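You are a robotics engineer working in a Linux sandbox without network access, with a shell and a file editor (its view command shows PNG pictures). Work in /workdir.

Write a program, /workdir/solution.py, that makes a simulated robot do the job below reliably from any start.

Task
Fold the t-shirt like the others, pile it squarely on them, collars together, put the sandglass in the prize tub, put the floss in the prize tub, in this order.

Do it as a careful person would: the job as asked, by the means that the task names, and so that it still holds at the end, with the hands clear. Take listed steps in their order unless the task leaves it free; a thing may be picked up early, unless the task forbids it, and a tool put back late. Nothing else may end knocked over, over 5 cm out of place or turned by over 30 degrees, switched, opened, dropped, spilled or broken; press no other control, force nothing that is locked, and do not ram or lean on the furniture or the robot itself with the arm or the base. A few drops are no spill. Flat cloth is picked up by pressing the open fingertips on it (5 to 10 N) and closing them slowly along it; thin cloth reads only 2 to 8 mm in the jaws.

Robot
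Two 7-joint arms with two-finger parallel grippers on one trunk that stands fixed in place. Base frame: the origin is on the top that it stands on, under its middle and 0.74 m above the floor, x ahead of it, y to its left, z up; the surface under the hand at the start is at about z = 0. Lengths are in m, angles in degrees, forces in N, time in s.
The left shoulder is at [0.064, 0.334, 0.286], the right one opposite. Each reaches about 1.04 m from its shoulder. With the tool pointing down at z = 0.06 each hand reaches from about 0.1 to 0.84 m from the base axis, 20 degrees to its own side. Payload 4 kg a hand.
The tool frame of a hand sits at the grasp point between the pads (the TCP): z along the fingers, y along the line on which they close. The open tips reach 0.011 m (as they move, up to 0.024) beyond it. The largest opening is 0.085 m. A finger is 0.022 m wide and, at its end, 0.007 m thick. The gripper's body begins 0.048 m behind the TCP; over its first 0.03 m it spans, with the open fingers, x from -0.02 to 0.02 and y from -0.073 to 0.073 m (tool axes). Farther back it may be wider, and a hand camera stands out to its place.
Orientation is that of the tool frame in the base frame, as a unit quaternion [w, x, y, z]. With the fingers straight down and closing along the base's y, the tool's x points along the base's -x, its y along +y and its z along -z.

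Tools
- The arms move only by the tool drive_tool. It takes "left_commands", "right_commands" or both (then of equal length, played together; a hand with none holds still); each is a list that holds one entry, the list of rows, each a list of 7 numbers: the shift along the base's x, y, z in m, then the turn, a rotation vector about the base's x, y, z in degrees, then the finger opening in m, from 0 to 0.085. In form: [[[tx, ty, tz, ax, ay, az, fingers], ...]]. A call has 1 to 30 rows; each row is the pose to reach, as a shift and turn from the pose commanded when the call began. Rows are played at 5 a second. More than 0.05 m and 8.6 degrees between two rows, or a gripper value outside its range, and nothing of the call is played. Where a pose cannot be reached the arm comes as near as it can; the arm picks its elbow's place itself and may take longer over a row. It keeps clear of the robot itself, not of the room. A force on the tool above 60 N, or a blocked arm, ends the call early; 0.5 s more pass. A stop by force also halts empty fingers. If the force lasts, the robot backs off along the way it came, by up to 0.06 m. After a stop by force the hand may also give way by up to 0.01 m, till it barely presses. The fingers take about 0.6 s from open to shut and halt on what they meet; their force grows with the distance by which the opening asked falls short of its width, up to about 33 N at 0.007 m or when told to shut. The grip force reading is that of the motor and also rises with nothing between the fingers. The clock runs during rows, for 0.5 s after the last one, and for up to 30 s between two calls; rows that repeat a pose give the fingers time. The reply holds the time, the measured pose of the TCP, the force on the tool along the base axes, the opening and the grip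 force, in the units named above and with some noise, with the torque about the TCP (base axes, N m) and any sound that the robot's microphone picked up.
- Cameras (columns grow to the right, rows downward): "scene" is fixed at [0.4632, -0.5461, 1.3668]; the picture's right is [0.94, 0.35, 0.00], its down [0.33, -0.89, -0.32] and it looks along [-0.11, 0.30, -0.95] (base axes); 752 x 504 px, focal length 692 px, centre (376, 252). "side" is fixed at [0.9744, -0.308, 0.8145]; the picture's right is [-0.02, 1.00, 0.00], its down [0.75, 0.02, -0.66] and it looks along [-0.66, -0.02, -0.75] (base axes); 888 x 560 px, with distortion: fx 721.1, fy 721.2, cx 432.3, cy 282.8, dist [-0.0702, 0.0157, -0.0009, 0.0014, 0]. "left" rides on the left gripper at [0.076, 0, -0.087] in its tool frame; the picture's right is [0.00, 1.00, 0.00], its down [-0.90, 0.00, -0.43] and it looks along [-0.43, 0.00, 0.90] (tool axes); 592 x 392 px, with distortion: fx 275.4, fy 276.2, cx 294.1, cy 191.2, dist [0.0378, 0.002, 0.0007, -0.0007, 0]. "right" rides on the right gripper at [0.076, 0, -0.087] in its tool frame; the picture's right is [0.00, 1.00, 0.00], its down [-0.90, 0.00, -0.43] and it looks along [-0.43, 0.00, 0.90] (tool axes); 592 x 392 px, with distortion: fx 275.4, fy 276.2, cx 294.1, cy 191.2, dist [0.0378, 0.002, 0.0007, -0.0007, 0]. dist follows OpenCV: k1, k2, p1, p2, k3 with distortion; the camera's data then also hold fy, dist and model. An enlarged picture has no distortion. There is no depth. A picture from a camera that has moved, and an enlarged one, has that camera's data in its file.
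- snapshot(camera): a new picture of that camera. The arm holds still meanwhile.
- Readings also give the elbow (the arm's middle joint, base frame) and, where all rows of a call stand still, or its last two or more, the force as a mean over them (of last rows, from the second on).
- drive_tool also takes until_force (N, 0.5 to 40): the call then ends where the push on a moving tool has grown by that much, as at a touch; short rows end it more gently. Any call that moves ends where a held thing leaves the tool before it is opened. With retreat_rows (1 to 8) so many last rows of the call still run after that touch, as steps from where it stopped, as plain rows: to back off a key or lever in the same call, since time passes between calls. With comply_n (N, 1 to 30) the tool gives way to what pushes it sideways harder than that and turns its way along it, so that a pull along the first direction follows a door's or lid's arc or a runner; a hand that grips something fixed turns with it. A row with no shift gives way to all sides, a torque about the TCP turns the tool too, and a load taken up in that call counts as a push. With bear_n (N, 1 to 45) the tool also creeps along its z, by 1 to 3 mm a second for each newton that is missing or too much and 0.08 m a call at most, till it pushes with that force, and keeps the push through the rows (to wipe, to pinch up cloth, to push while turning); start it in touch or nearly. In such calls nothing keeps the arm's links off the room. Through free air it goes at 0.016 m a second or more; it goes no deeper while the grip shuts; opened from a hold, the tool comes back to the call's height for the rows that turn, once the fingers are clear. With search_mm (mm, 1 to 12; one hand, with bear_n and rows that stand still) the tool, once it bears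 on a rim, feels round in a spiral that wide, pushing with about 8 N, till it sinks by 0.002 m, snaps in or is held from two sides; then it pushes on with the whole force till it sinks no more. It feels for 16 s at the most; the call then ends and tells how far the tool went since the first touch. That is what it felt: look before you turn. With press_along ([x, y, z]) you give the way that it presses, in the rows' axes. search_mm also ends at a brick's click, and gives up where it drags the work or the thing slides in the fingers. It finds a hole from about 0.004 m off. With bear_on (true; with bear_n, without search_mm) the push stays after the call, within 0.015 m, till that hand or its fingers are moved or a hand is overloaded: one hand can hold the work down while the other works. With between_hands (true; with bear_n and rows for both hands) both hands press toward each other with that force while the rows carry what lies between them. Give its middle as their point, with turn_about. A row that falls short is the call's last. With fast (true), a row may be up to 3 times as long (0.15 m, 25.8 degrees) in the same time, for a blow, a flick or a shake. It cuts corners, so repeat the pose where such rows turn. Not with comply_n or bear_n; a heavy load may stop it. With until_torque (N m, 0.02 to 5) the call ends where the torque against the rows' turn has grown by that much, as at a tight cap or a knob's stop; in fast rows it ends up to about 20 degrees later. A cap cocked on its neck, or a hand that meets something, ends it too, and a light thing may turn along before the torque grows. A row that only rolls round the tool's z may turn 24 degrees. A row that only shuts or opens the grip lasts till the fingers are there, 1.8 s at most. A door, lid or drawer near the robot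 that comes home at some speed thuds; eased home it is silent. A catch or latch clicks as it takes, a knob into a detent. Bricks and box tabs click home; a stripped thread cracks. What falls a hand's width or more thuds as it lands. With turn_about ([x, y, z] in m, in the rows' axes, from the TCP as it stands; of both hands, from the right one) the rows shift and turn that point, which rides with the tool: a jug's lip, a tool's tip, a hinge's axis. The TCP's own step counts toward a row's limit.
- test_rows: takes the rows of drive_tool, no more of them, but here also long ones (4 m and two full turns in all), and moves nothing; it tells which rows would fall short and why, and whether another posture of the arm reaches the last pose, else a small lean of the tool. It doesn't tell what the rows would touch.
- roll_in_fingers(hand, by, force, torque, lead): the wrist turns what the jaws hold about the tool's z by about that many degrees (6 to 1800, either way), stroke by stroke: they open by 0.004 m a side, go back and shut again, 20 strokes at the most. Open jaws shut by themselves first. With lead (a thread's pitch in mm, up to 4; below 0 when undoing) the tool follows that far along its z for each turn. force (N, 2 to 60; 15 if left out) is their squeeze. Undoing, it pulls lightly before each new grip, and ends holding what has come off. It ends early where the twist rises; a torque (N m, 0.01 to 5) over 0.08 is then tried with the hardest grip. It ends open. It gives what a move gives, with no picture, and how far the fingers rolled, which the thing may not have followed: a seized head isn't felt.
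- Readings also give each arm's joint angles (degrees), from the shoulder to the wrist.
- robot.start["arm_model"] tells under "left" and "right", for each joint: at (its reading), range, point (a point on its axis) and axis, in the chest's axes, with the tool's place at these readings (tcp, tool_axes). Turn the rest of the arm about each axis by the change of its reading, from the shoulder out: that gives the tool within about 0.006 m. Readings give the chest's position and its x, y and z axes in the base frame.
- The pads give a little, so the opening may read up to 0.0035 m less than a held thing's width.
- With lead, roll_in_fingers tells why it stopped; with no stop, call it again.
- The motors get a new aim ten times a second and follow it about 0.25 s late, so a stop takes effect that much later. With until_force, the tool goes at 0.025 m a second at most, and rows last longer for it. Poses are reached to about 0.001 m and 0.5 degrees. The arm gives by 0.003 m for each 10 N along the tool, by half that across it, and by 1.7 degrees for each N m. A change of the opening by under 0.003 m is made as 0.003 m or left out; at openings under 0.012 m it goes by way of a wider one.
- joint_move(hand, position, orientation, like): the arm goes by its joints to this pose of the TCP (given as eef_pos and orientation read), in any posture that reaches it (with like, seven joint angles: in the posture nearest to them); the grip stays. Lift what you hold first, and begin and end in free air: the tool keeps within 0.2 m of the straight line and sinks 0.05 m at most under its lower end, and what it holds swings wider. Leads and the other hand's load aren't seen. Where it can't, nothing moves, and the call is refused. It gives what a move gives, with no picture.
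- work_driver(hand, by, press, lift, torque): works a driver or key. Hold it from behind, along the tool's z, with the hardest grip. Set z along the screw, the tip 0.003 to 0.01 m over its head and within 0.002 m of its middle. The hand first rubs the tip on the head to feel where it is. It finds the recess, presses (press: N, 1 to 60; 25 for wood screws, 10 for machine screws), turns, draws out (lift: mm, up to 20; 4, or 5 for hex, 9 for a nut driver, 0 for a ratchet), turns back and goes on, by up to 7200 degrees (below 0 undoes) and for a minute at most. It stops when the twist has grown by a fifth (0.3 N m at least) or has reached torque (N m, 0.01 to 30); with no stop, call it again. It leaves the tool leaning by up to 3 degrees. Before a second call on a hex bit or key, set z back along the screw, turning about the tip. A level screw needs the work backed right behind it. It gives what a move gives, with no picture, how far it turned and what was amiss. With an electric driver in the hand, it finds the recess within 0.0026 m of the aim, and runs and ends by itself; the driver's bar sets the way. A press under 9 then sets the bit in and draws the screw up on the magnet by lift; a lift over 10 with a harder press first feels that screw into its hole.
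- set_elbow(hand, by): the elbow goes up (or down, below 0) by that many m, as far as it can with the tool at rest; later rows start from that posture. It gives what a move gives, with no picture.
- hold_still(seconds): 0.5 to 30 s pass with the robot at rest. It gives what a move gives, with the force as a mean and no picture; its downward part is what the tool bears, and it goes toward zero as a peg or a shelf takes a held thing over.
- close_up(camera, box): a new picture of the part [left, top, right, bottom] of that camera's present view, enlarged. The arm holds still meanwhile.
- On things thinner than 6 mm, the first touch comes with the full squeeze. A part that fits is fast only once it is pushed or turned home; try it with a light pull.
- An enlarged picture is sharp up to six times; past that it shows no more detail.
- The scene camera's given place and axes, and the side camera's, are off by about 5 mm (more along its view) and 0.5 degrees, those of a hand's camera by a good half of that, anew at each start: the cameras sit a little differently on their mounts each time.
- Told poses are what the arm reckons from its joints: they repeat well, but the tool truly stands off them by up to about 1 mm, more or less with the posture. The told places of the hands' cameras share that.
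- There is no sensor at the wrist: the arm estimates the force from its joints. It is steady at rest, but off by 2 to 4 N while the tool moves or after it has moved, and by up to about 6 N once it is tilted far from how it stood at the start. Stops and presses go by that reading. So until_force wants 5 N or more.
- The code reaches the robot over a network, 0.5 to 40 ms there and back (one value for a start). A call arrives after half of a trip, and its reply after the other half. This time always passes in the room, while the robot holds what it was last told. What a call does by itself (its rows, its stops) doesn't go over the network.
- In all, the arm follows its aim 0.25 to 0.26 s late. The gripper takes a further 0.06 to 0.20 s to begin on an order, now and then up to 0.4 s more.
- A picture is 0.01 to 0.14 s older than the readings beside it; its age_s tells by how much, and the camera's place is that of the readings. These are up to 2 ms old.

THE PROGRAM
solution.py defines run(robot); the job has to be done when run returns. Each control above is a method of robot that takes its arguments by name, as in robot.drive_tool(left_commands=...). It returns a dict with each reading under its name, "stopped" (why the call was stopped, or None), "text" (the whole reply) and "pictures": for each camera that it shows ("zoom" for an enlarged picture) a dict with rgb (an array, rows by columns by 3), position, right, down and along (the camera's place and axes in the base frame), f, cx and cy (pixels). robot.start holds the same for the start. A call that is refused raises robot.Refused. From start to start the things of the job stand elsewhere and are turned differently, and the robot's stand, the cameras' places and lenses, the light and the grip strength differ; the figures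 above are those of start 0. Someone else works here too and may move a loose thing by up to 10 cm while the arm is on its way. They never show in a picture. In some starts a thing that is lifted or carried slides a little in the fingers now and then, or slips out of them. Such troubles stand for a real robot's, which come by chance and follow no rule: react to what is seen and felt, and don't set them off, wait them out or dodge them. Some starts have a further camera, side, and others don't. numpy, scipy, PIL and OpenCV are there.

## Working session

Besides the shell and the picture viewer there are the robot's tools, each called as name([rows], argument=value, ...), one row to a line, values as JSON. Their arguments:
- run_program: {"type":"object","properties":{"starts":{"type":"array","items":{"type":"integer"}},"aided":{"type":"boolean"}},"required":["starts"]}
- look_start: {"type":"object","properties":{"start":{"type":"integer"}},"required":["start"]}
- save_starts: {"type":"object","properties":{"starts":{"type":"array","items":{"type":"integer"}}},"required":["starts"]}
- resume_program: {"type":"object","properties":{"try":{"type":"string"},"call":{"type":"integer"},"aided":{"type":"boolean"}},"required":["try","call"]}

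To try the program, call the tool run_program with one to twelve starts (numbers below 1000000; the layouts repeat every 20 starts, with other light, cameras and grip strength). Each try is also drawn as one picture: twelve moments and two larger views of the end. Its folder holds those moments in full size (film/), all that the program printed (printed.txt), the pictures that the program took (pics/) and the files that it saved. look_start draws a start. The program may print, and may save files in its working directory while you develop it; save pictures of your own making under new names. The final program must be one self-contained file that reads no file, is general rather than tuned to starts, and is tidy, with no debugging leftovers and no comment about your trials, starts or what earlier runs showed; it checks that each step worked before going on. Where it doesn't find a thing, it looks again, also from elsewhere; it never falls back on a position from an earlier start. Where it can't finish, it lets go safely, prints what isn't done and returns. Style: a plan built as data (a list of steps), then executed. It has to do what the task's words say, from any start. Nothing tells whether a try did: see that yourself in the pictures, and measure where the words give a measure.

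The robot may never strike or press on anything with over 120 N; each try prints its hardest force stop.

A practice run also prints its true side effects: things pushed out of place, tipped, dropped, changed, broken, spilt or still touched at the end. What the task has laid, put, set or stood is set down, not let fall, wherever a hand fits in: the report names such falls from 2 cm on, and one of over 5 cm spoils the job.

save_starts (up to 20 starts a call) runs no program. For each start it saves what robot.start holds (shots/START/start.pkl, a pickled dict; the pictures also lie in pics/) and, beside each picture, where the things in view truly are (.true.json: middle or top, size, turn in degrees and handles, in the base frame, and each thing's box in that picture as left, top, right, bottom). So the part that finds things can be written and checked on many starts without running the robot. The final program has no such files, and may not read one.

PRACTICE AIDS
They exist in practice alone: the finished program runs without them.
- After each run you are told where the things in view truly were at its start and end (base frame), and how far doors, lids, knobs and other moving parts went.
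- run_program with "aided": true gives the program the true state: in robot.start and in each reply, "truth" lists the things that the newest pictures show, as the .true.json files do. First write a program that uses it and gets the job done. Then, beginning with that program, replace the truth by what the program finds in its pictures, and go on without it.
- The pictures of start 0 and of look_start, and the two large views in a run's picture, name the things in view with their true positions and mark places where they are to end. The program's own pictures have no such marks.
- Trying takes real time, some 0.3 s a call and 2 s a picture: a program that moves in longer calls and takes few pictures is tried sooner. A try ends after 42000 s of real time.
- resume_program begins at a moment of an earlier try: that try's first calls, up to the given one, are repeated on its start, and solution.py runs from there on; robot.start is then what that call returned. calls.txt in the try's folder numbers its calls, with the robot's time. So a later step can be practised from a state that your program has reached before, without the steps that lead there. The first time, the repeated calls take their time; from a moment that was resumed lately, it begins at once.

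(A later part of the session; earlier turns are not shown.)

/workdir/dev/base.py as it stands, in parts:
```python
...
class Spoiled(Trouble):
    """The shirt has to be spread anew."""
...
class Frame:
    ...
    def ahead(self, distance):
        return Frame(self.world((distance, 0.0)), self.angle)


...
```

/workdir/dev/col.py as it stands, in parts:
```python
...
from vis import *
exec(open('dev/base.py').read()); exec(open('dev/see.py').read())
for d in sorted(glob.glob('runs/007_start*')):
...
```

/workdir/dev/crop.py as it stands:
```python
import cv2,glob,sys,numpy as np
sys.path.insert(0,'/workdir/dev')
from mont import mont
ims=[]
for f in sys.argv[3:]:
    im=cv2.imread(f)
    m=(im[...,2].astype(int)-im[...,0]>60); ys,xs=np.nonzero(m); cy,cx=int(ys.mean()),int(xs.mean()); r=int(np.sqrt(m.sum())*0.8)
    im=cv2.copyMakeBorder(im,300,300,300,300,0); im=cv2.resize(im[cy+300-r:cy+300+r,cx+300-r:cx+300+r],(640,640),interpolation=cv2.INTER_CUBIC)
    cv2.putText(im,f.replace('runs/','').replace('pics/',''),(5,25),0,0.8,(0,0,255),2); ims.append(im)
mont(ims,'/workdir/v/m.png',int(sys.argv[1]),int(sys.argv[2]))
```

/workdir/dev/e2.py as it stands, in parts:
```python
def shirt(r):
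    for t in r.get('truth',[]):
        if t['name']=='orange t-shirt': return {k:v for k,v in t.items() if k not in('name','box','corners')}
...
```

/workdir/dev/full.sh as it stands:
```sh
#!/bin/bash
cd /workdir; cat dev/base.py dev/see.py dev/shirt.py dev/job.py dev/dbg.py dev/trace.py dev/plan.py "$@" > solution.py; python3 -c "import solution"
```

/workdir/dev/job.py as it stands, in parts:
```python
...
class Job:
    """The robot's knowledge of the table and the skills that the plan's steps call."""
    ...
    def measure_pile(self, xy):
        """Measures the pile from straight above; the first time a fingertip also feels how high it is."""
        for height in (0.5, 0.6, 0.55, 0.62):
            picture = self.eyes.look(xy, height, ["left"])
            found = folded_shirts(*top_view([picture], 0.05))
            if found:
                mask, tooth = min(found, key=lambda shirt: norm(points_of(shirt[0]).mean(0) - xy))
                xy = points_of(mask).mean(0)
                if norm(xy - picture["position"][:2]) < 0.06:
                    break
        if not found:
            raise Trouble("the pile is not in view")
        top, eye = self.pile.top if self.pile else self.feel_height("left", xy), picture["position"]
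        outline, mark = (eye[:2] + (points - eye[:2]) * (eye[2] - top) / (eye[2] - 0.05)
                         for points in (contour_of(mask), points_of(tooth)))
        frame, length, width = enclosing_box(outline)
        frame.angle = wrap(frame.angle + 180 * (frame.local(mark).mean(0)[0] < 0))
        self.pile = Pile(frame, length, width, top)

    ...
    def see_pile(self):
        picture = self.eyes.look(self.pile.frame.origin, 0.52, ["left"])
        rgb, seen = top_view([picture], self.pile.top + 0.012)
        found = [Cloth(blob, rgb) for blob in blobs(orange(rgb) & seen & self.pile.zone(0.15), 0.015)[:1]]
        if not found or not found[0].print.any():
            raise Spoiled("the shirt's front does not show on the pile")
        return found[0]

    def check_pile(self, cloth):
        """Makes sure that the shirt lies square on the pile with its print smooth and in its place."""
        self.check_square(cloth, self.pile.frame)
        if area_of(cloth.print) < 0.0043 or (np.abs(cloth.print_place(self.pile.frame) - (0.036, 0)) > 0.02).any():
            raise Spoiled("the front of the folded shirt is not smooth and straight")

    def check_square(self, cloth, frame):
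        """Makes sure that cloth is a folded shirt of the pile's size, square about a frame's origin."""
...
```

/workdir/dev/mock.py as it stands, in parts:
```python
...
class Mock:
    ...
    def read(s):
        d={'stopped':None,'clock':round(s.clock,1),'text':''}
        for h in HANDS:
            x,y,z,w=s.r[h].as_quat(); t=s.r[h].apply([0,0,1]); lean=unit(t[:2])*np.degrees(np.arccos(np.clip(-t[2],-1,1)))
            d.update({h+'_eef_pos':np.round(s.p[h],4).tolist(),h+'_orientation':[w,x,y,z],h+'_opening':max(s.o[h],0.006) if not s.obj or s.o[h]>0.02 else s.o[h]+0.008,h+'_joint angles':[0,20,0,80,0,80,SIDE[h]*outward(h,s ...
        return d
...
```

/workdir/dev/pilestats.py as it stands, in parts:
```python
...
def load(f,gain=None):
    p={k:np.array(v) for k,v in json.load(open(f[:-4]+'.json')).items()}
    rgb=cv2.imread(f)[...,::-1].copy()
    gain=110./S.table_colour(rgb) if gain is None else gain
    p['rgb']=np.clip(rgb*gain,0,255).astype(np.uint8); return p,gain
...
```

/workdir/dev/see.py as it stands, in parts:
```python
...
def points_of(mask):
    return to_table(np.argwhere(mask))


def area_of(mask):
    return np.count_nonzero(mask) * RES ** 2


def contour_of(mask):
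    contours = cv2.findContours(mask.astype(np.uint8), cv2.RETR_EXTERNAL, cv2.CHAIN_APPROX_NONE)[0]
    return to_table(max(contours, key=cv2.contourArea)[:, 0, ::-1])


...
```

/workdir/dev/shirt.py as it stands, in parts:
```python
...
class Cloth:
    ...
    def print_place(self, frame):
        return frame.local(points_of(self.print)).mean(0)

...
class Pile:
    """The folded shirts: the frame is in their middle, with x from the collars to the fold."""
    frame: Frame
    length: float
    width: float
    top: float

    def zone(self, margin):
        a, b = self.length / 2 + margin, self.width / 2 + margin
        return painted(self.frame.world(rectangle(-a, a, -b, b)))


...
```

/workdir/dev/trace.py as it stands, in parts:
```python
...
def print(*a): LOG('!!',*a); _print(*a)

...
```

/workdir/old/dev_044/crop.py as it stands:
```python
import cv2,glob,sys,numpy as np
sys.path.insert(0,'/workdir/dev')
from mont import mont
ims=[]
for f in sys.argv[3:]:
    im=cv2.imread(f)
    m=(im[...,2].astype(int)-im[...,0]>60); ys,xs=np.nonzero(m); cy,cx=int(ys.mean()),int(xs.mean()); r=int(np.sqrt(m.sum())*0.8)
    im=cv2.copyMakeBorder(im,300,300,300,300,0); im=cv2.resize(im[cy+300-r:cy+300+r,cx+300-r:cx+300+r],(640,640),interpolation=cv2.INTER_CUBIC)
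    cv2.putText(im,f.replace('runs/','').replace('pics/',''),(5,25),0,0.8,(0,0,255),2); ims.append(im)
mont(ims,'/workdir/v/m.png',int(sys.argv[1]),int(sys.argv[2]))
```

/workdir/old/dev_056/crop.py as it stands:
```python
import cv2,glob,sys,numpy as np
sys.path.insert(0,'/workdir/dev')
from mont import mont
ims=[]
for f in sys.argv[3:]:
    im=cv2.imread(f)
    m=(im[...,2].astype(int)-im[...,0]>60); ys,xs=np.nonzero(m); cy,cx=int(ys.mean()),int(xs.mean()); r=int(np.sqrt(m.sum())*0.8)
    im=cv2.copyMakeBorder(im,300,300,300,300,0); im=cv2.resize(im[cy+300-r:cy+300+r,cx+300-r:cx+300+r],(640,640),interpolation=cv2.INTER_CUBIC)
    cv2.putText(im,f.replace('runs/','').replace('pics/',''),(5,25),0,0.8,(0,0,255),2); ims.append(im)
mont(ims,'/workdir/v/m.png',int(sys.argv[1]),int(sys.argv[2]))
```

View /workdir/v/m.png

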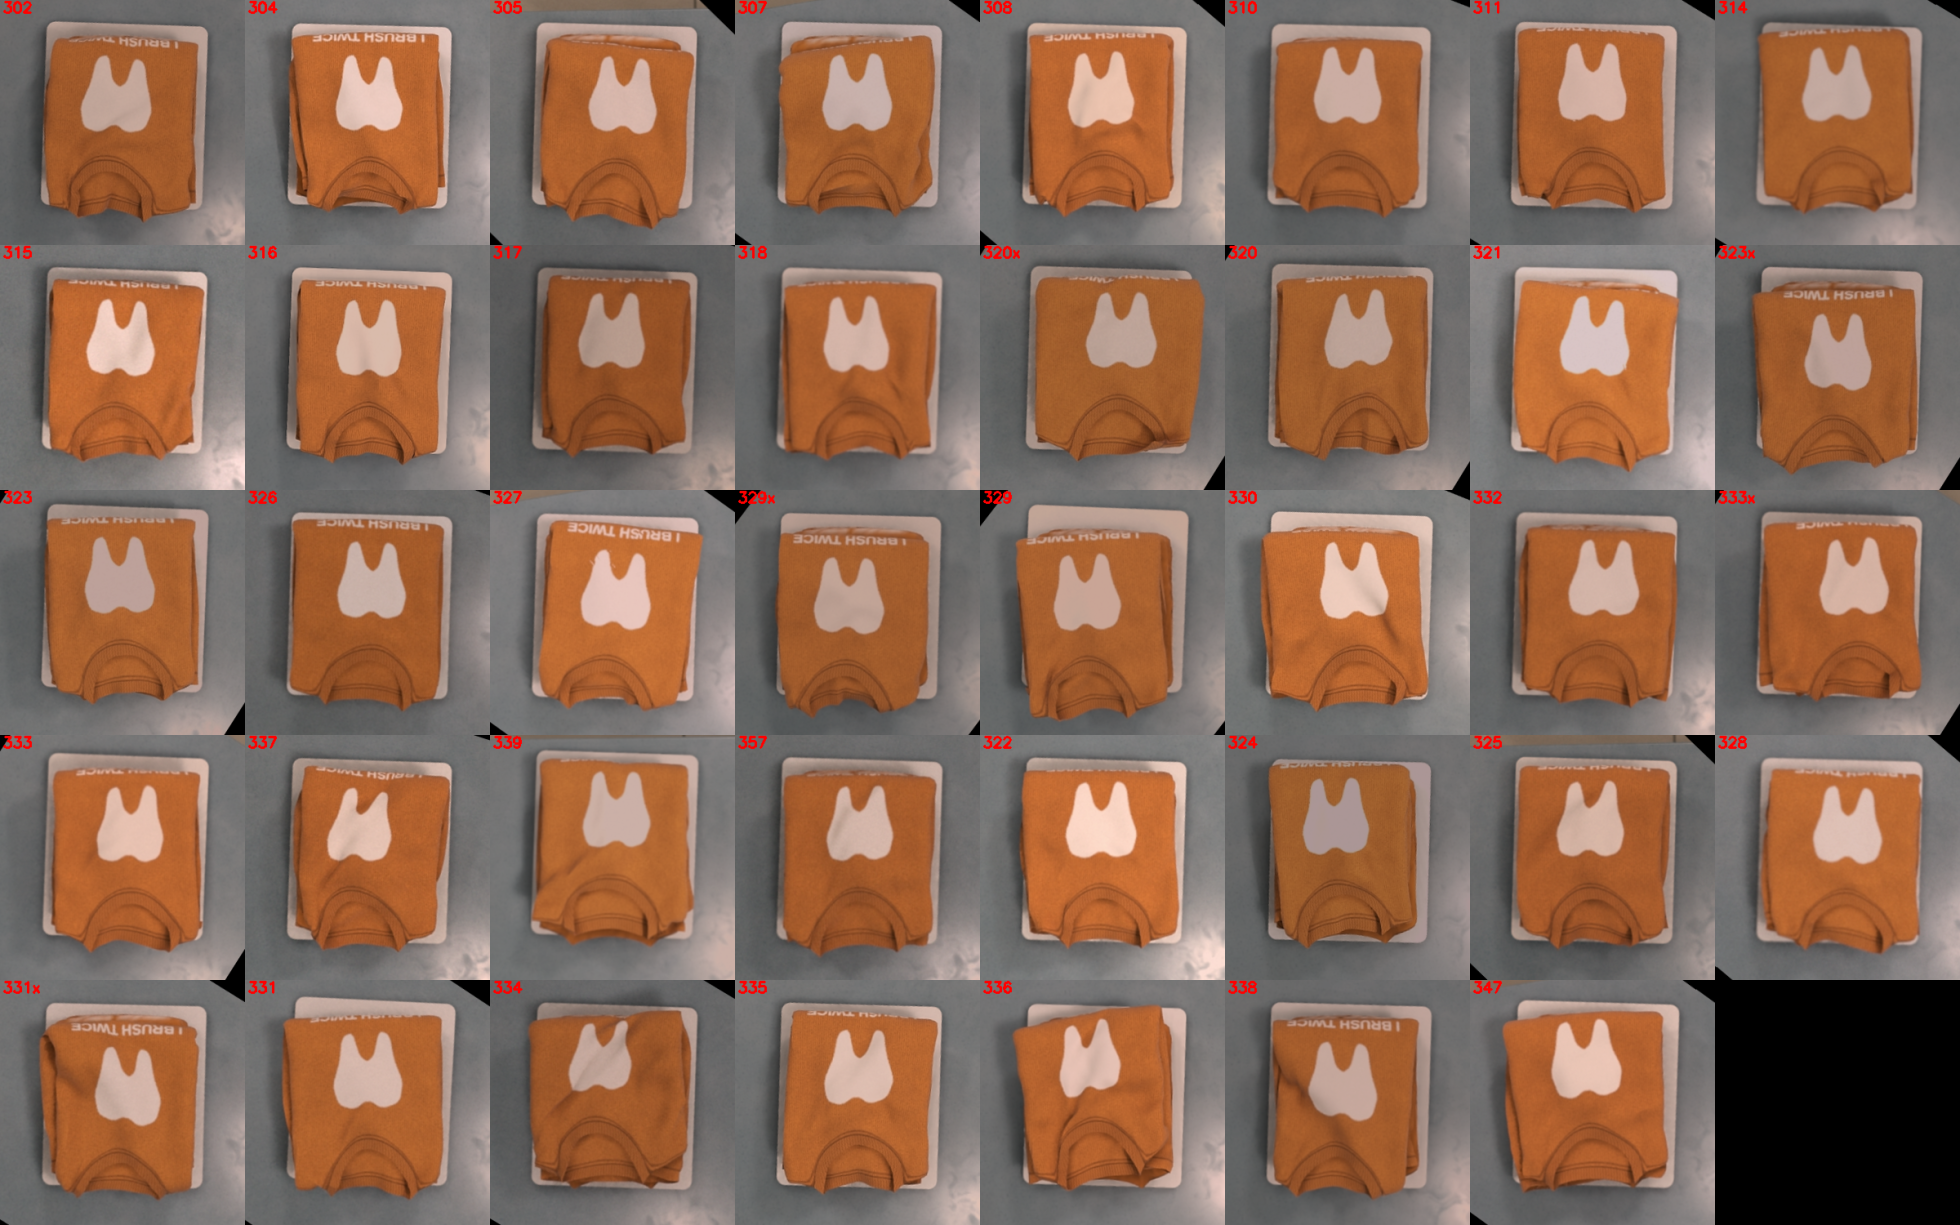

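```bash
cd /workdir && cp -r dev old/dev_061 && python3 - <<'E'
import re
def sub(path,a,b):
    s=open(path).read(); assert s.count(a)==1,(path,a,s.count(a)); open(path,'w').write(s.replace(a,b))
import glob
def anywhere(a,b):
    fs=[f for f in ('dev/base.py','dev/see.py','dev/shirt.py','dev/job.py','dev/plan.py') if a in open(f).read()]
    assert len(fs)==1,(a,fs); sub(fs[0],a,b)
anywhere("    width: float\n    top: float\n","    width: float\n    top: float\n    print_area: float\n")
anywhere("""        outline, mark = (eye[:2] + (points - eye[:2]) * (eye[2] - top) / (eye[2] - 0.05)
                         for points in (contour_of(mask), points_of(tooth)))
""","""        scale = (eye[2] - top) / (eye[2] - 0.05)
        outline, mark = (eye[:2] + (points - eye[:2]) * scale for points in (contour_of(mask), points_of(tooth)))
""")
anywhere("self.pile = Pile(frame, length, width, top)","self.pile = Pile(frame, length, width, top, area_of(tooth) * scale ** 2)")
anywhere('''        """Makes sure that the shirt lies square on the pile with its print smooth and in its place."""
        self.check_square(cloth, self.pile.frame)
        if area_of(cloth.print) < 0.0043 or (np.abs(cloth.print_place(self.pile.frame) - (0.036, 0)) > 0.02).any():
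            raise Spoiled("the front of the folded shirt is not smooth and straight")
''','''        """Makes sure that the shirt lies square and smooth on the pile; ripples make its print look smaller."""
        self.check_square(cloth, self.pile.frame)
        if area_of(cloth.print) < 0.95 * self.pile.print_area:
            raise Spoiled("the front of the folded shirt is not smooth")
        if (np.abs(cloth.print_place(self.pile.frame) - (0.036, 0)) > 0.02).any():
            raise Spoiled("the front of the folded shirt does not lie over the others")
''')
E
cat dev/base.py dev/see.py dev/shirt.py dev/job.py dev/plan.py > solution.py; diff old/clean_060.py solution.py; awk 'length>120' solution.py; grep -n "Pile(" solution.py
python3 - <<'E'
# replays the stored pictures through the program's own measure_pile and check_pile
import pickle,numpy as np,solution as S
class Eyes:
    def look(self,*a,**k): return self.p
for o in pickle.load(open('/tmp/pilings.pkl','rb')):
    res=[]
    for top in (0.046,0.05,0.054):
        j=S.Job.__new__(S.Job); j.eyes=Eyes(); j.pile=None; j.feel_height=lambda h,xy:top
        j.eyes.p=o['pre']; j.measure_pile(o['origin']); j.pile.frame=j.pile.frame.ahead(-S.CREEP); j.eyes.p=o['post']
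        try:
            c=j.see_pile(); r=S.area_of(c.print)/j.pile.print_area; j.check_pile(c); res.append('ok %.3f'%r)
        except S.Trouble as t: res.append(str(t)[-22:])
    print(o['name'],res)
E
cp solution.py old/clean_062.py
```

```text
680a681
>     print_area: float
901,902c902,903
<         outline, mark = (eye[:2] + (points - eye[:2]) * (eye[2] - top) / (eye[2] - 0.05)
<                          for points in (contour_of(mask), points_of(tooth)))
---
>         scale = (eye[2] - top) / (eye[2] - 0.05)
>         outline, mark = (eye[:2] + (points - eye[:2]) * scale for points in (contour_of(mask), points_of(tooth)))
905c906
<         self.pile = Pile(frame, length, width, top)
---
>         self.pile = Pile(frame, length, width, top, area_of(tooth) * scale ** 2)
1278c1279
<         """Makes sure that the shirt lies square on the pile with its print smooth and in its place."""
---
>         """Makes sure that the shirt lies square and smooth on the pile; ripples make its print look smaller."""
1280,1281c1281,1284
<         if area_of(cloth.print) < 0.0043 or (np.abs(cloth.print_place(self.pile.frame) - (0.036, 0)) > 0.02).any():
<             raise Spoiled("the front of the folded shirt is not smooth and straight")
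---
>         if area_of(cloth.print) < 0.95 * self.pile.print_area:
>             raise Spoiled("the front of the folded shirt is not smooth")
>         if (np.abs(cloth.print_place(self.pile.frame) - (0.036, 0)) > 0.02).any():
>             raise Spoiled("the front of the folded shirt does not lie over the others")
906:        self.pile = Pile(frame, length, width, top, area_of(tooth) * scale ** 2)
302 ['ok 1.033', 'ok 1.035', 'ok 1.033']
304 ['ok 1.023', 'ok 1.021', 'ok 1.021']
305 ['ok 1.018', 'ok 1.018', 'ok 1.018']
307 ['ok 1.071', 'ok 1.074', 'ok 1.075']
308 ['ok 0.998', 'ok 1.000', 'ok 1.000']
310 ['ok 1.069', 'ok 1.070', 'ok 1.071']
311 ['ok 1.059', 'ok 1.060', 'ok 1.059']
314 ['ok 1.015', 'ok 1.013', 'ok 1.015']
315 ['ok 1.035', 'ok 1.036', 'ok 1.037']
316 ['ok 1.018', 'ok 1.018', 'ok 1.018']
317 ['ok 1.028', 'ok 1.029', 'ok 1.031']
318 ['ok 0.996', 'ok 0.996', 'ok 0.996']
320x ['rt does not lie square', 'rt does not lie square', 'rt does not lie square']
320 ['ok 0.975', 'ok 0.976', 'ok 0.976']
321 ['ok 1.040', 'ok 1.042', 'ok 1.041']
323x ['ot lie over the others', 'ot lie over the others', 'ot lie over the others']
323 ['ok 1.037', 'ok 1.038', 'ok 1.038']
326 ['ok 1.044', 'ok 1.042', 'ok 1.045']
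327 ['ok 1.058', 'ok 1.060', 'ok 1.059']
329x ['ot lie over the others', 'ot lie over the others', 'ot lie over the others']
329 ['ok 1.003', 'ok 1.004', 'ok 1.004']
330 ['ok 1.018', 'ok 1.017', 'ok 1.019']
332 ['ok 1.060', 'ok 1.061', 'ok 1.062']
333x ['ot lie over the others', 'ot lie over the others', 'ot lie over the others']
333 ['ok 1.019', 'ok 1.021', 'ok 1.021']
337 ['ed shirt is not smooth', 'ed shirt is not smooth', 'ed shirt is not smooth']
339x ['s not show on the pile', 's not show on the pile', 's not show on the pile']
339 ['ok 0.973', 'ok 0.973', 'ok 0.973']
357 ['ok 1.010', 'ok 1.011', 'ok 1.010']
322 ['ok 1.098', 'ok 1.096', 'ok 1.099']
324 ['ok 0.999', 'ok 1.000', 'ok 0.999']
325 ['ok 1.026', 'ok 1.026', 'ok 1.027']
328 ['ok 1.027', 'ok 1.029', 'ok 1.028']
331x ['ot lie over the others', 'ot lie over the others', 'ot lie over the others']
331 ['ok 1.046', 'ok 1.043', 'ok 1.045']
334 ['ed shirt is not smooth', 'ed shirt is not smooth', 'ed shirt is not smooth']
335 ['ok 0.997', 'ok 1.000', 'ok 0.996']
336 ['ed shirt is not smooth', 'ed shirt is not smooth', 'ed shirt is not smooth']
338 ['ok 1.034', 'ok 1.034', 'ok 1.036']
347 ['ok 1.083', 'ok 1.086', 'ok 1.087']
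```

run_program(starts=[360,361,363,365,367,369,370,373,374,376,377,379])

```text
start 360: the program ran to its end; ended at 360 s after 239 calls; force stops 0; side effects: none; picture: runs/062_start360/film.png
truly, at the start (base frame, m): orange t-shirt middle [0.423, -0.061, 0.032], its own corners (two of the hem, then the upper outer ends) [[0.344, -0.065, 0.001], [0.416, -0.057, 0.001], [0.472, -0.159, 0.001], [0.368, 0.016, 0.001]], the middle of its top edge [0.507, -0.083, 0.005], 20% lying open; sandglass middle [0.536, -0.327, 0.041], turned -43.0 degrees; prize tub top [0.384, -0.394, 0.006], turned 111.0 degrees; floss middle [0.582, -0.369, 0.027], turned -43.0 degrees; prize tub middle [0.384, -0.394, 0.019], turned 111.0 degrees; white gift tray middle [0.561, -0.35, 0.006], turned -43.0 degrees
truly, at the end (base frame, m): orange t-shirt middle [0.451, 0.384, 0.065], its own corners (two of the hem, then the upper outer ends) [[0.385, 0.301, 0.06], [0.357, 0.357, 0.068], [0.442, 0.41, 0.063], [0.469, 0.371, 0.066]], the middle of its top edge [0.358, 0.327, 0.057], 27% lying open; sandglass middle [0.363, -0.375, 0.041], turned -74.0 degrees; prize tub top [0.384, -0.394, 0.006], turned 111.0 degrees; floss middle [0.402, -0.408, 0.027], turned -69.0 degrees; folded orange t-shirt middle [0.439, 0.37, 0.041], turned 122.0 degrees; folded orange t-shirt middle [0.444, 0.371, 0.02], turned 119.0 degrees; white pile board middle [0.451, 0.372, 0.005], turned 120.0 degrees; prize tub middle [0.384, -0.394, 0.019], turned 111.0 degrees; white gift tray middle [0.561, -0.35, 0.006], turned -43.0 degrees
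truly, parts that move: locker six door turns from 0 (shut) to 88 (open) degrees: 0 at the start, 0 to 0 on the way, 0 at the end

start 361: the program ran to its end; ended at 1115 s after 652 calls; force stops 0; side effects: none; picture: runs/062_start361/film.png
truly, at the start (base frame, m): orange t-shirt middle [0.467, 0.021, 0.032], its own corners (two of the hem, then the upper outer ends) [[0.546, 0.025, 0.001], [0.474, 0.017, 0.001], [0.418, 0.119, 0.001], [0.522, -0.056, 0.001]], the middle of its top edge [0.383, 0.043, 0.005], 21% lying open; sandglass middle [0.606, -0.323, 0.041], turned -90.0 degrees; prize tub top [0.454, -0.288, 0.006], turned 106.0 degrees; floss middle [0.605, -0.385, 0.027], turned -90.0 degrees; white gift tray middle [0.605, -0.357, 0.006], turned -90.0 degrees; prize tub middle [0.454, -0.288, 0.019], turned 106.0 degrees
truly, at the end (base frame, m): orange t-shirt middle [0.541, 0.477, 0.065], its own corners (two of the hem, then the upper outer ends) [[0.441, 0.432, 0.062], [0.461, 0.501, 0.062], [0.543, 0.525, 0.066], [0.543, 0.439, 0.06]], the middle of its top edge [0.431, 0.465, 0.054], 26% lying open; sandglass middle [0.432, -0.264, 0.041], turned 115.0 degrees; prize tub top [0.454, -0.288, 0.006], turned 106.0 degrees; floss middle [0.47, -0.306, 0.027], turned -74.0 degrees; folded orange t-shirt middle [0.527, 0.477, 0.041], turned 92.0 degrees; prize tub middle [0.454, -0.288, 0.019], turned 106.0 degrees; folded orange t-shirt middle [0.528, 0.473, 0.02], turned 89.0 degrees; white pile board middle [0.536, 0.472, 0.005], turned 90.0 degrees; white gift tray middle [0.605, -0.357, 0.006], turned -90.0 degrees
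spread the t-shirt face down: the shirt slipped or the arms were held up

start 363: the program ran to its end; ended at 337 s after 218 calls; force stops 0; side effects: none; picture: runs/062_start363/film.png
truly, at the start (base frame, m): orange t-shirt middle [0.42, -0.107, 0.035], its own corners (two of the hem, then the upper outer ends) [[0.427, -0.063, 0.001], [0.447, -0.113, 0.002], [0.429, -0.223, 0.001], [0.362, -0.067, 0.001]], the middle of its top edge [0.419, -0.137, 0.056], 19% lying open; sandglass middle [0.579, -0.453, 0.041], turned -84.0 degrees; prize tub top [0.45, -0.384, 0.006], turned -93.0 degrees; floss middle [0.585, -0.515, 0.027], turned -84.0 degrees; white gift tray middle [0.582, -0.487, 0.006], turned -84.0 degrees; prize tub middle [0.45, -0.384, 0.019], turned -93.0 degrees
truly, at the end (base frame, m): orange t-shirt middle [0.46, 0.324, 0.065], its own corners (two of the hem, then the upper outer ends) [[0.391, 0.25, 0.064], [0.368, 0.302, 0.061], [0.457, 0.331, 0.061], [0.464, 0.286, 0.06]], the middle of its top edge [0.367, 0.263, 0.062], 26% lying open; sandglass middle [0.435, -0.357, 0.041], turned -93.0 degrees; prize tub top [0.45, -0.384, 0.006], turned -93.0 degrees; floss middle [0.457, -0.405, 0.027], turned -93.0 degrees; folded orange t-shirt middle [0.443, 0.32, 0.041], turned 121.0 degrees; folded orange t-shirt middle [0.447, 0.322, 0.02], turned 119.0 degrees; prize tub middle [0.45, -0.384, 0.019], turned -93.0 degrees; white pile board middle [0.453, 0.321, 0.005], turned 120.0 degrees; white gift tray middle [0.582, -0.487, 0.006], turned -84.0 degrees; locker six door middle [0.194, 0.678, 0.367], turned to 0.0 degrees (shut 0.0, open 88.0)
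truly, parts that move: locker six door turns from 0 (shut) to 88 (open) degrees: 0 at the start, 0 to 0 on the way, 0 at the end; lab mailer left inner wall turns from 90 (shut) to 0 (open) degrees: 0 at the start, 0 to 0 on the way, 0 at the end

start 365: the program ran to its end; ended at 633 s after 375 calls; force stops 0; side effects: none; picture: runs/062_start365/film.png
truly, at the start (base frame, m): orange t-shirt middle [0.37, -0.033, 0.035], its own corners (two of the hem, then the upper outer ends) [[0.363, -0.077, 0.001], [0.343, -0.027, 0.002], [0.361, 0.083, 0.001], [0.428, -0.073, 0.001]], the middle of its top edge [0.371, -0.003, 0.056], 18% lying open; sandglass middle [0.515, -0.373, 0.041], turned 57.0 degrees; prize tub top [0.368, -0.311, 0.006], turned 89.0 degrees; floss middle [0.548, -0.321, 0.027], turned 57.0 degrees; prize tub middle [0.368, -0.311, 0.019], turned 89.0 degrees; white gift tray middle [0.533, -0.345, 0.006], turned 57.0 degrees
truly, at the end (base frame, m): orange t-shirt middle [0.477, 0.419, 0.064], its own corners (two of the hem, then the upper outer ends) [[0.385, 0.389, 0.061], [0.386, 0.444, 0.062], [0.469, 0.464, 0.061], [0.458, 0.401, 0.059]], the middle of its top edge [0.361, 0.423, 0.059], 27% lying open; sandglass middle [0.348, -0.279, 0.041], turned 88.0 degrees; prize tub top [0.368, -0.311, 0.006], turned 89.0 degrees; floss middle [0.373, -0.325, 0.027], turned 88.0 degrees; folded orange t-shirt middle [0.47, 0.42, 0.041], turned 89.0 degrees; folded orange t-shirt middle [0.471, 0.418, 0.02], turned 87.0 degrees; white pile board middle [0.481, 0.416, 0.005], turned 87.0 degrees; white gift tray middle [0.533, -0.345, 0.006], turned 57.0 degrees; prize tub middle [0.368, -0.311, 0.019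], turned 89.0 degrees

start 367: the program ran to its end; ended at 198 s after 126 calls; force stops 0; side effects: none; picture: runs/062_start367/film.png
truly, at the start (base frame, m): orange t-shirt middle [0.42, -0.033, 0.035], its own corners (two of the hem, then the upper outer ends) [[0.413, -0.077, 0.001], [0.393, -0.027, 0.002], [0.411, 0.083, 0.001], [0.478, -0.073, 0.001]], the middle of its top edge [0.421, -0.003, 0.056], 18% lying open; sandglass middle [0.539, -0.237, 0.041], turned -90.0 degrees; prize tub top [0.397, -0.289, 0.006], turned 73.0 degrees; floss middle [0.538, -0.299, 0.027], turned -90.0 degrees; prize tub middle [0.397, -0.289, 0.019], turned 73.0 degrees; white gift tray middle [0.539, -0.271, 0.006], turned -90.0 degrees
truly, at the end (base frame, m): orange t-shirt middle [0.399, 0.058, 0.006], its own corners (two of the hem, then the upper outer ends) [[0.205, -0.053, 0.014], [0.15, 0.095, 0.01], [0.436, 0.299, 0.003], [0.483, 0.049, 0.014]], the middle of its top edge [0.599, 0.095, 0.002], 75% lying open; sandglass middle [0.539, -0.237, 0.041], turned -90.0 degrees; prize tub top [0.397, -0.289, 0.006], turned 73.0 degrees; floss middle [0.538, -0.299, 0.027], turned -90.0 degrees; folded orange t-shirt middle [0.516, 0.406, 0.041], turned 74.0 degrees; folded orange t-shirt middle [0.515, 0.406, 0.02], turned 74.0 degrees; white pile board middle [0.512, 0.402, 0.005], turned 77.0 degrees; prize tub middle [0.397, -0.289, 0.019], turned 73.0 degrees; white gift tray middle [0.539, -0.271, 0.006], turned -90.0 degrees
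fold in its left side: the fingers missed the cloth or a part of it
fold in its left side: the fingers missed the cloth or a part of it
fold in its left side: the fingers missed the cloth or a part of it
fold in its left side: the fingers missed the cloth or a part of it
Not done: fold in its left side; tuck in what sticks out; fold it in half; lay it on the pile; smooth its collar onto the others; put the sandglass in the prize tub; put the floss in the prize tub

start 369: the program ran to its end; ended at 376 s after 248 calls; force stops 0; side effects: none; picture: runs/062_start369/film.png
truly, at the start (base frame, m): orange t-shirt middle [0.423, -0.111, 0.032], its own corners (two of the hem, then the upper outer ends) [[0.344, -0.115, 0.001], [0.416, -0.107, 0.001], [0.472, -0.209, 0.001], [0.368, -0.034, 0.001]], the middle of its top edge [0.507, -0.133, 0.005], 20% lying open; sandglass middle [0.527, -0.405, 0.041], turned -38.0 degrees; prize tub top [0.396, -0.437, 0.006], turned 99.0 degrees; floss middle [0.576, -0.443, 0.027], turned -38.0 degrees; prize tub middle [0.396, -0.437, 0.019], turned 99.0 degrees; white gift tray middle [0.554, -0.426, 0.006], turned -38.0 degrees; folded orange t-shirt middle [0.49, 0.302, 0.041], turned 82.0 degrees; folded orange t-shirt middle [0.492, 0.304, 0.02], turned 79.0 degrees
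truly, at the end (base frame, m): orange t-shirt middle [0.492, 0.299, 0.064], its own corners (two of the hem, then the upper outer ends) [[0.386, 0.295, 0.055], [0.401, 0.35, 0.061], [0.506, 0.319, 0.067], [0.482, 0.263, 0.061]], the middle of its top edge [0.381, 0.322, 0.053], 27% lying open; sandglass middle [0.376, -0.413, 0.041], turned -81.0 degrees; prize tub top [0.396, -0.437, 0.006], turned 99.0 degrees; floss middle [0.407, -0.455, 0.027], turned -81.0 degrees; folded orange t-shirt middle [0.482, 0.304, 0.041], turned 81.0 degrees; folded orange t-shirt middle [0.484, 0.306, 0.02], turned 79.0 degrees; prize tub middle [0.396, -0.437, 0.019], turned 99.0 degrees; white pile board middle [0.492, 0.298, 0.005], turned 80.0 degrees; white gift tray middle [0.554, -0.426, 0.006], turned -38.0 degrees

start 370: the program ran to its end; ended at 390 s after 266 calls; force stops 0; side effects: none; picture: runs/062_start370/film.png
truly, at the start (base frame, m): orange t-shirt middle [0.47, -0.033, 0.035], its own corners (two of the hem, then the upper outer ends) [[0.463, -0.077, 0.001], [0.443, -0.027, 0.002], [0.461, 0.083, 0.001], [0.528, -0.073, 0.001]], the middle of its top edge [0.471, -0.003, 0.056], 18% lying open; sandglass middle [0.63, -0.298, 0.041], turned 146.0 degrees; prize tub top [0.425, -0.341, 0.006], turned 104.0 degrees; floss middle [0.579, -0.263, 0.027], turned 146.0 degrees; prize tub middle [0.425, -0.341, 0.019], turned 104.0 degrees; white gift tray middle [0.602, -0.279, 0.006], turned 146.0 degrees; folded orange t-shirt middle [0.483, 0.369, 0.041], turned 66.0 degrees; folded orange t-shirt middle [0.484, 0.36, 0.02], turned 64.0 degrees; white pile board middle [0.484, 0.365, 0.005], turned 65.0 degrees
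truly, at the end (base frame, m): orange t-shirt middle [0.486, 0.367, 0.065], its own corners (two of the hem, then the upper outer ends) [[0.382, 0.379, 0.06], [0.407, 0.417, 0.07], [0.49, 0.406, 0.06], [0.45, 0.32, 0.068]], the middle of its top edge [0.383, 0.408, 0.062], 26% lying open; sandglass middle [0.416, -0.369, 0.041], turned 96.0 degrees; prize tub top [0.425, -0.341, 0.006], turned 104.0 degrees; floss middle [0.429, -0.319, 0.027], turned 104.0 degrees; folded orange t-shirt middle [0.477, 0.372, 0.041], turned 66.0 degrees; folded orange t-shirt middle [0.479, 0.363, 0.02], turned 63.0 degrees; prize tub middle [0.425, -0.341, 0.019], turned 104.0 degrees; white pile board middle [0.484, 0.365, 0.005], turned 65.0 degrees; white gift tray middle [0.602, -0.279, 0.006], turned 146.0 degrees
truly, parts that move: locker six door turns from 0 (shut) to 88 (open) degrees: 0 at the start, 0 to 0 on the way, 0 at the end
put the floss in the prize tub: the floss slipped from the fingers

start 373: the program ran to its end; ended at 382 s after 230 calls; force stops 0; side effects: none; picture: runs/062_start373/film.png
truly, at the start (base frame, m): orange t-shirt middle [0.37, -0.033, 0.035], its own corners (two of the hem, then the upper outer ends) [[0.363, -0.077, 0.001], [0.343, -0.027, 0.002], [0.361, 0.083, 0.001], [0.428, -0.073, 0.001]], the middle of its top edge [0.371, -0.003, 0.056], 18% lying open; sandglass middle [0.56, -0.409, 0.041], turned 151.0 degrees; prize tub top [0.354, -0.339, 0.006], turned 80.0 degrees; floss middle [0.506, -0.379, 0.027], turned 151.0 degrees; white gift tray middle [0.531, -0.392, 0.006], turned 151.0 degrees; prize tub middle [0.354, -0.339, 0.019], turned 80.0 degrees
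truly, at the end (base frame, m): orange t-shirt middle [0.42, 0.404, 0.067], its own corners (two of the hem, then the upper outer ends) [[0.348, 0.324, 0.062], [0.312, 0.387, 0.055], [0.418, 0.434, 0.058], [0.383, 0.4, 0.071]], the middle of its top edge [0.331, 0.346, 0.062], 25% lying open; sandglass middle [0.341, -0.311, 0.041], turned -98.0 degrees; prize tub top [0.354, -0.339, 0.006], turned 80.0 degrees; floss middle [0.36, -0.359, 0.027], turned -99.0 degrees; folded orange t-shirt middle [0.411, 0.407, 0.041], turned 121.0 degrees; folded orange t-shirt middle [0.415, 0.409, 0.02], turned 119.0 degrees; white pile board middle [0.42, 0.408, 0.005], turned 120.0 degrees; white gift tray middle [0.531, -0.392, 0.006], turned 151.0 degrees; prize tub middle [0.354, -0.339, 0.019], turned 80.0 degrees

start 374: the program ran to its end; ended at 308 s after 219 calls; force stops 0; side effects: none; picture: runs/062_start374/film.png
truly, at the start (base frame, m): orange t-shirt middle [0.47, 0.017, 0.035], its own corners (two of the hem, then the upper outer ends) [[0.463, -0.027, 0.001], [0.443, 0.023, 0.002], [0.461, 0.133, 0.001], [0.528, -0.023, 0.001]], the middle of its top edge [0.471, 0.047, 0.056], 18% lying open; sandglass middle [0.607, -0.319, 0.041], turned -43.0 degrees; prize tub top [0.436, -0.283, 0.006], turned 89.0 degrees; floss middle [0.653, -0.361, 0.027], turned -43.0 degrees; prize tub middle [0.436, -0.283, 0.019], turned 89.0 degrees
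truly, at the end (base frame, m): orange t-shirt middle [0.506, 0.417, 0.064], its own corners (two of the hem, then the upper outer ends) [[0.436, 0.32, 0.071], [0.402, 0.392, 0.064], [0.484, 0.462, 0.061], [0.5, 0.435, 0.076]], the middle of its top edge [0.414, 0.359, 0.068], 28% lying open; sandglass middle [0.422, -0.259, 0.041], turned 90.0 degrees; prize tub top [0.436, -0.283, 0.006], turned 89.0 degrees; floss middle [0.446, -0.307, 0.027], turned 90.0 degrees; folded orange t-shirt middle [0.506, 0.415, 0.041], turned 120.0 degrees; folded orange t-shirt middle [0.51, 0.417, 0.02], turned 118.0 degrees; prize tub middle [0.436, -0.283, 0.019], turned 89.0 degrees; white pile board middle [0.517, 0.418, 0.005], turned 119.0 degrees; white gift tray middle [0.632, -0.342, 0.006], turned -43.0 degrees

start 376: the program ran to its end; ended at 315 s after 206 calls; force stops 0; side effects: none; picture: runs/062_start376/film.png
truly, at the start (base frame, m): orange t-shirt middle [0.423, -0.011, 0.032], its own corners (two of the hem, then the upper outer ends) [[0.344, -0.015, 0.001], [0.416, -0.007, 0.001], [0.472, -0.109, 0.001], [0.368, 0.066, 0.001]], the middle of its top edge [0.507, -0.033, 0.005], 20% lying open; sandglass middle [0.585, -0.325, 0.041], turned -98.0 degrees; prize tub top [0.405, -0.319, 0.006], turned 55.0 degrees; floss middle [0.575, -0.386, 0.027], turned -98.0 degrees; prize tub middle [0.405, -0.319, 0.019], turned 55.0 degrees; white gift tray middle [0.58, -0.358, 0.006], turned -98.0 degrees
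truly, at the end (base frame, m): orange t-shirt middle [0.423, 0.377, 0.065], its own corners (two of the hem, then the upper outer ends) [[0.318, 0.354, 0.06], [0.354, 0.427, 0.064], [0.424, 0.407, 0.067], [0.427, 0.332, 0.06]], the middle of its top edge [0.314, 0.379, 0.054], 26% lying open; sandglass middle [0.377, -0.331, 0.041], turned -134.0 degrees; prize tub top [0.405, -0.319, 0.006], turned 55.0 degrees; floss middle [0.424, -0.307, 0.027], turned -125.0 degrees; folded orange t-shirt middle [0.409, 0.384, 0.041], turned 86.0 degrees; folded orange t-shirt middle [0.411, 0.384, 0.02], turned 84.0 degrees; white pile board middle [0.422, 0.379, 0.005], turned 85.0 degrees; prize tub middle [0.405, -0.319, 0.019], turned 55.0 degrees; white gift tray middle [0.58, -0.358, 0.006], turned -98.0 degrees
truly, parts that move: locker six door turns from 0 (shut) to 88 (open) degrees: 0 at the start, 0 to 0 on the way, 0 at the end

start 377: the program ran to its end; ended at 330 s after 229 calls; force stops 0; side effects: none; picture: runs/062_start377/film.png
truly, at the start (base frame, m): orange t-shirt middle [0.47, 0.067, 0.035], its own corners (two of the hem, then the upper outer ends) [[0.463, 0.023, 0.001], [0.443, 0.073, 0.002], [0.461, 0.183, 0.001], [0.528, 0.027, 0.001]], the middle of its top edge [0.471, 0.097, 0.056], 18% lying open; sandglass middle [0.609, -0.221, 0.041], turned 104.0 degrees; prize tub top [0.435, -0.248, 0.006], turned 74.0 degrees; floss middle [0.594, -0.161, 0.027], turned 104.0 degrees; prize tub middle [0.435, -0.248, 0.019], turned 74.0 degrees; white gift tray middle [0.601, -0.188, 0.006], turned 104.0 degrees
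truly, at the end (base frame, m): orange t-shirt middle [0.5, 0.513, 0.067], its own corners (two of the hem, then the upper outer ends) [[0.415, 0.448, 0.056], [0.431, 0.517, 0.055], [0.488, 0.447, 0.063], [0.515, 0.486, 0.063]], the middle of its top edge [0.392, 0.482, 0.057], 26% lying open; sandglass middle [0.41, -0.271, 0.041], turned -106.0 degrees; prize tub top [0.435, -0.248, 0.006], turned 74.0 degrees; floss middle [0.448, -0.229, 0.027], turned 75.0 degrees; folded orange t-shirt middle [0.485, 0.512, 0.041], turned 106.0 degrees; prize tub middle [0.435, -0.248, 0.019], turned 74.0 degrees; folded orange t-shirt middle [0.487, 0.504, 0.02], turned 104.0 degrees; white pile board middle [0.498, 0.512, 0.005], turned 105.0 degrees; white gift tray middle [0.601, -0.188, 0.006], turned 104.0 degrees

start 379: the program ran to its end; ended at 558 s after 391 calls; force stops 0; side effects: none; picture: runs/062_start379/film.png
truly, at the start (base frame, m): orange t-shirt middle [0.47, 0.017, 0.035], its own corners (two of the hem, then the upper outer ends) [[0.463, -0.027, 0.001], [0.443, 0.023, 0.002], [0.461, 0.133, 0.001], [0.528, -0.023, 0.001]], the middle of its top edge [0.471, 0.047, 0.056], 18% lying open; sandglass middle [0.656, -0.346, 0.041], turned -140.0 degrees; prize tub top [0.456, -0.236, 0.006], turned 88.0 degrees; floss middle [0.609, -0.386, 0.027], turned -140.0 degrees; white gift tray middle [0.63, -0.368, 0.006], turned -140.0 degrees; prize tub middle [0.456, -0.236, 0.019], turned 88.0 degrees; folded orange t-shirt middle [0.578, 0.425, 0.041], turned 89.0 degrees
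truly, at the end (base frame, m): orange t-shirt middle [0.583, 0.426, 0.064], its own corners (two of the hem, then the upper outer ends) [[0.481, 0.405, 0.063], [0.493, 0.463, 0.066], [0.583, 0.44, 0.068], [0.548, 0.375, 0.063]], the middle of its top edge [0.489, 0.424, 0.058], 26% lying open; sandglass middle [0.437, -0.206, 0.041], turned -94.0 degrees; prize tub top [0.456, -0.236, 0.006], turned 88.0 degrees; floss middle [0.458, -0.253, 0.027], turned -92.0 degrees; folded orange t-shirt middle [0.568, 0.426, 0.041], turned 88.0 degrees; folded orange t-shirt middle [0.569, 0.425, 0.02], turned 86.0 degrees; prize tub middle [0.456, -0.236, 0.019], turned 88.0 degrees; white pile board middle [0.581, 0.422, 0.005], turned 87.0 degrees; white gift tray middle [0.63, -0.368, 0.006], turned -140.0 degrees
truly, parts that move: locker six door turns from 0 (shut) to 88 (open) degrees: 0 at the start, 0 to 0 on the way, 0 at the end
smooth its collar onto the others: the front of the folded shirt does not lie over the others
spread the t-shirt face down: the shirt had to be taken off the pile
```

```bash
cd /workdir && python3 dev/meas.py 062 360:0.439,0.37,122,0.451,0.372 361:0.527,0.477,92,0.536,0.472 363:0.443,0.32,121,0.453,0.321 365:0.47,0.42,89,0.481,0.416 369:0.482,0.304,81,0.492,0.298 370:0.477,0.372,66,0.484,0.365 373:0.411,0.407,121,0.42,0.408 374:0.506,0.415,120,0.517,0.418 376:0.409,0.384,86,0.422,0.379 377:0.485,0.512,106,0.498,0.512 379:0.568,0.426,88,0.581,0.422 | grep -v "pile before"; cp v/m.png v/piles062.png; ls runs/062_start367/pics | grep zoom.png | tr '\n' ' '; tail -60 runs/062_start367/calls.txt | cut -c1-260; python3 dev/crop.py 3 640 $(ls runs/062_start367/pics/*zoom.png | tail -6)
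```

```text
   strokes 7
360 board 0.250 0.220 True bias [0.004 0.002] beyond pile edges (mm): collar -6 fold 3 right -1 left 3
   strokes 7
361 board 0.250 0.220 True bias [-0.     0.002] beyond pile edges (mm): collar -4 fold -0 right 1 left 1
   strokes 7
363 board 0.250 0.220 True bias [0.005 0.003] beyond pile edges (mm): collar -8 fold 6 right 7 left -7
   strokes 7
365 board 0.250 0.220 True bias [-0.002  0.001] beyond pile edges (mm): collar 5 fold -4 right -1 left -2
   strokes 7
369 board 0.250 0.220 True bias [0.001 0.002] beyond pile edges (mm): collar -1 fold -3 right 2 left -4
   strokes 7
370 board 0.250 0.220 True bias [ 0.001 -0.   ] beyond pile edges (mm): collar 1 fold -4 right 0 left 3
   strokes 7
373 board 0.250 0.220 True bias [ 0.004 -0.003] beyond pile edges (mm): collar -4 fold -9 right 2 left -9
   strokes 7
374 board 0.250 0.220 True bias [-0.003 -0.001] beyond pile edges (mm): collar 8 fold -7 right 3 left 2
   strokes 7
376 board 0.250 0.220 True bias [ 0.004 -0.   ] beyond pile edges (mm): collar -0 fold 1 right 4 left -6
   strokes 7
377 board 0.250 0.220 True bias [-0.001  0.002] beyond pile edges (mm): collar -8 fold -6 right 2 left -5
   strokes 7
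379 board 0.250 0.220 True bias [0.006 0.004] beyond pile edges (mm): collar -8 fold -2 right -1 left -1
003_zoom.png 004_zoom.png 008_zoom.png 017_zoom.png 031_zoom.png 045_zoom.png 059_zoom.png 076_zoom.png 088_zoom.png 092_zoom.png 103_zoom.png 117_zoom.png 129_zoom.png 142_zoom.png 67 122.8 s drive_tool
68 125.3 s drive_tool
69 125.3 s test_rows
70 128.3 s drive_tool
71 128.3 s close_up
72 128.7 s test_rows
73 129.6 s drive_tool
74 129.6 s close_up
75 130.1 s test_rows
76 132.4 s drive_tool
77 132.4 s test_rows
78 133.4 s drive_tool
79 135.3 s drive_tool
80 137.2 s drive_tool
81 139.5 s drive_tool
82 139.5 s test_rows
83 142.5 s drive_tool
84 142.5 s close_up
85 142.9 s test_rows
86 145.5 s drive_tool
87 146.9 s set_elbow
88 146.9 s test_rows
89 148.7 s drive_tool
90 150.6 s drive_tool
91 153.1 s drive_tool
92 153.1 s test_rows
93 155.4 s drive_tool
94 155.5 s test_rows
95 157.3 s drive_tool
96 157.3 s close_up
97 157.8 s test_rows
98 160.1 s drive_tool
99 160.1 s test_rows
100 161.2 s drive_tool
101 163.1 s drive_tool
102 166.0 s drive_tool
103 166.0 s test_rows
104 168.4 s drive_tool
105 168.5 s test_rows
106 170.3 s drive_tool
107 170.3 s close_up
108 170.8 s test_rows
109 173.9 s drive_tool
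110 173.9 s test_rows
111 175.0 s drive_tool
112 176.9 s drive_tool
113 180.9 s drive_tool
114 180.9 s test_rows
115 183.4 s drive_tool
116 183.4 s test_rows
117 185.3 s drive_tool
118 185.3 s close_up
119 185.8 s test_rows
120 188.9 s drive_tool
121 188.9 s test_rows
122 190.1 s drive_tool
123 192.0 s drive_tool
124 195.1 s drive_tool
125 195.1 s test_rows
126 198.2 s drive_tool
```

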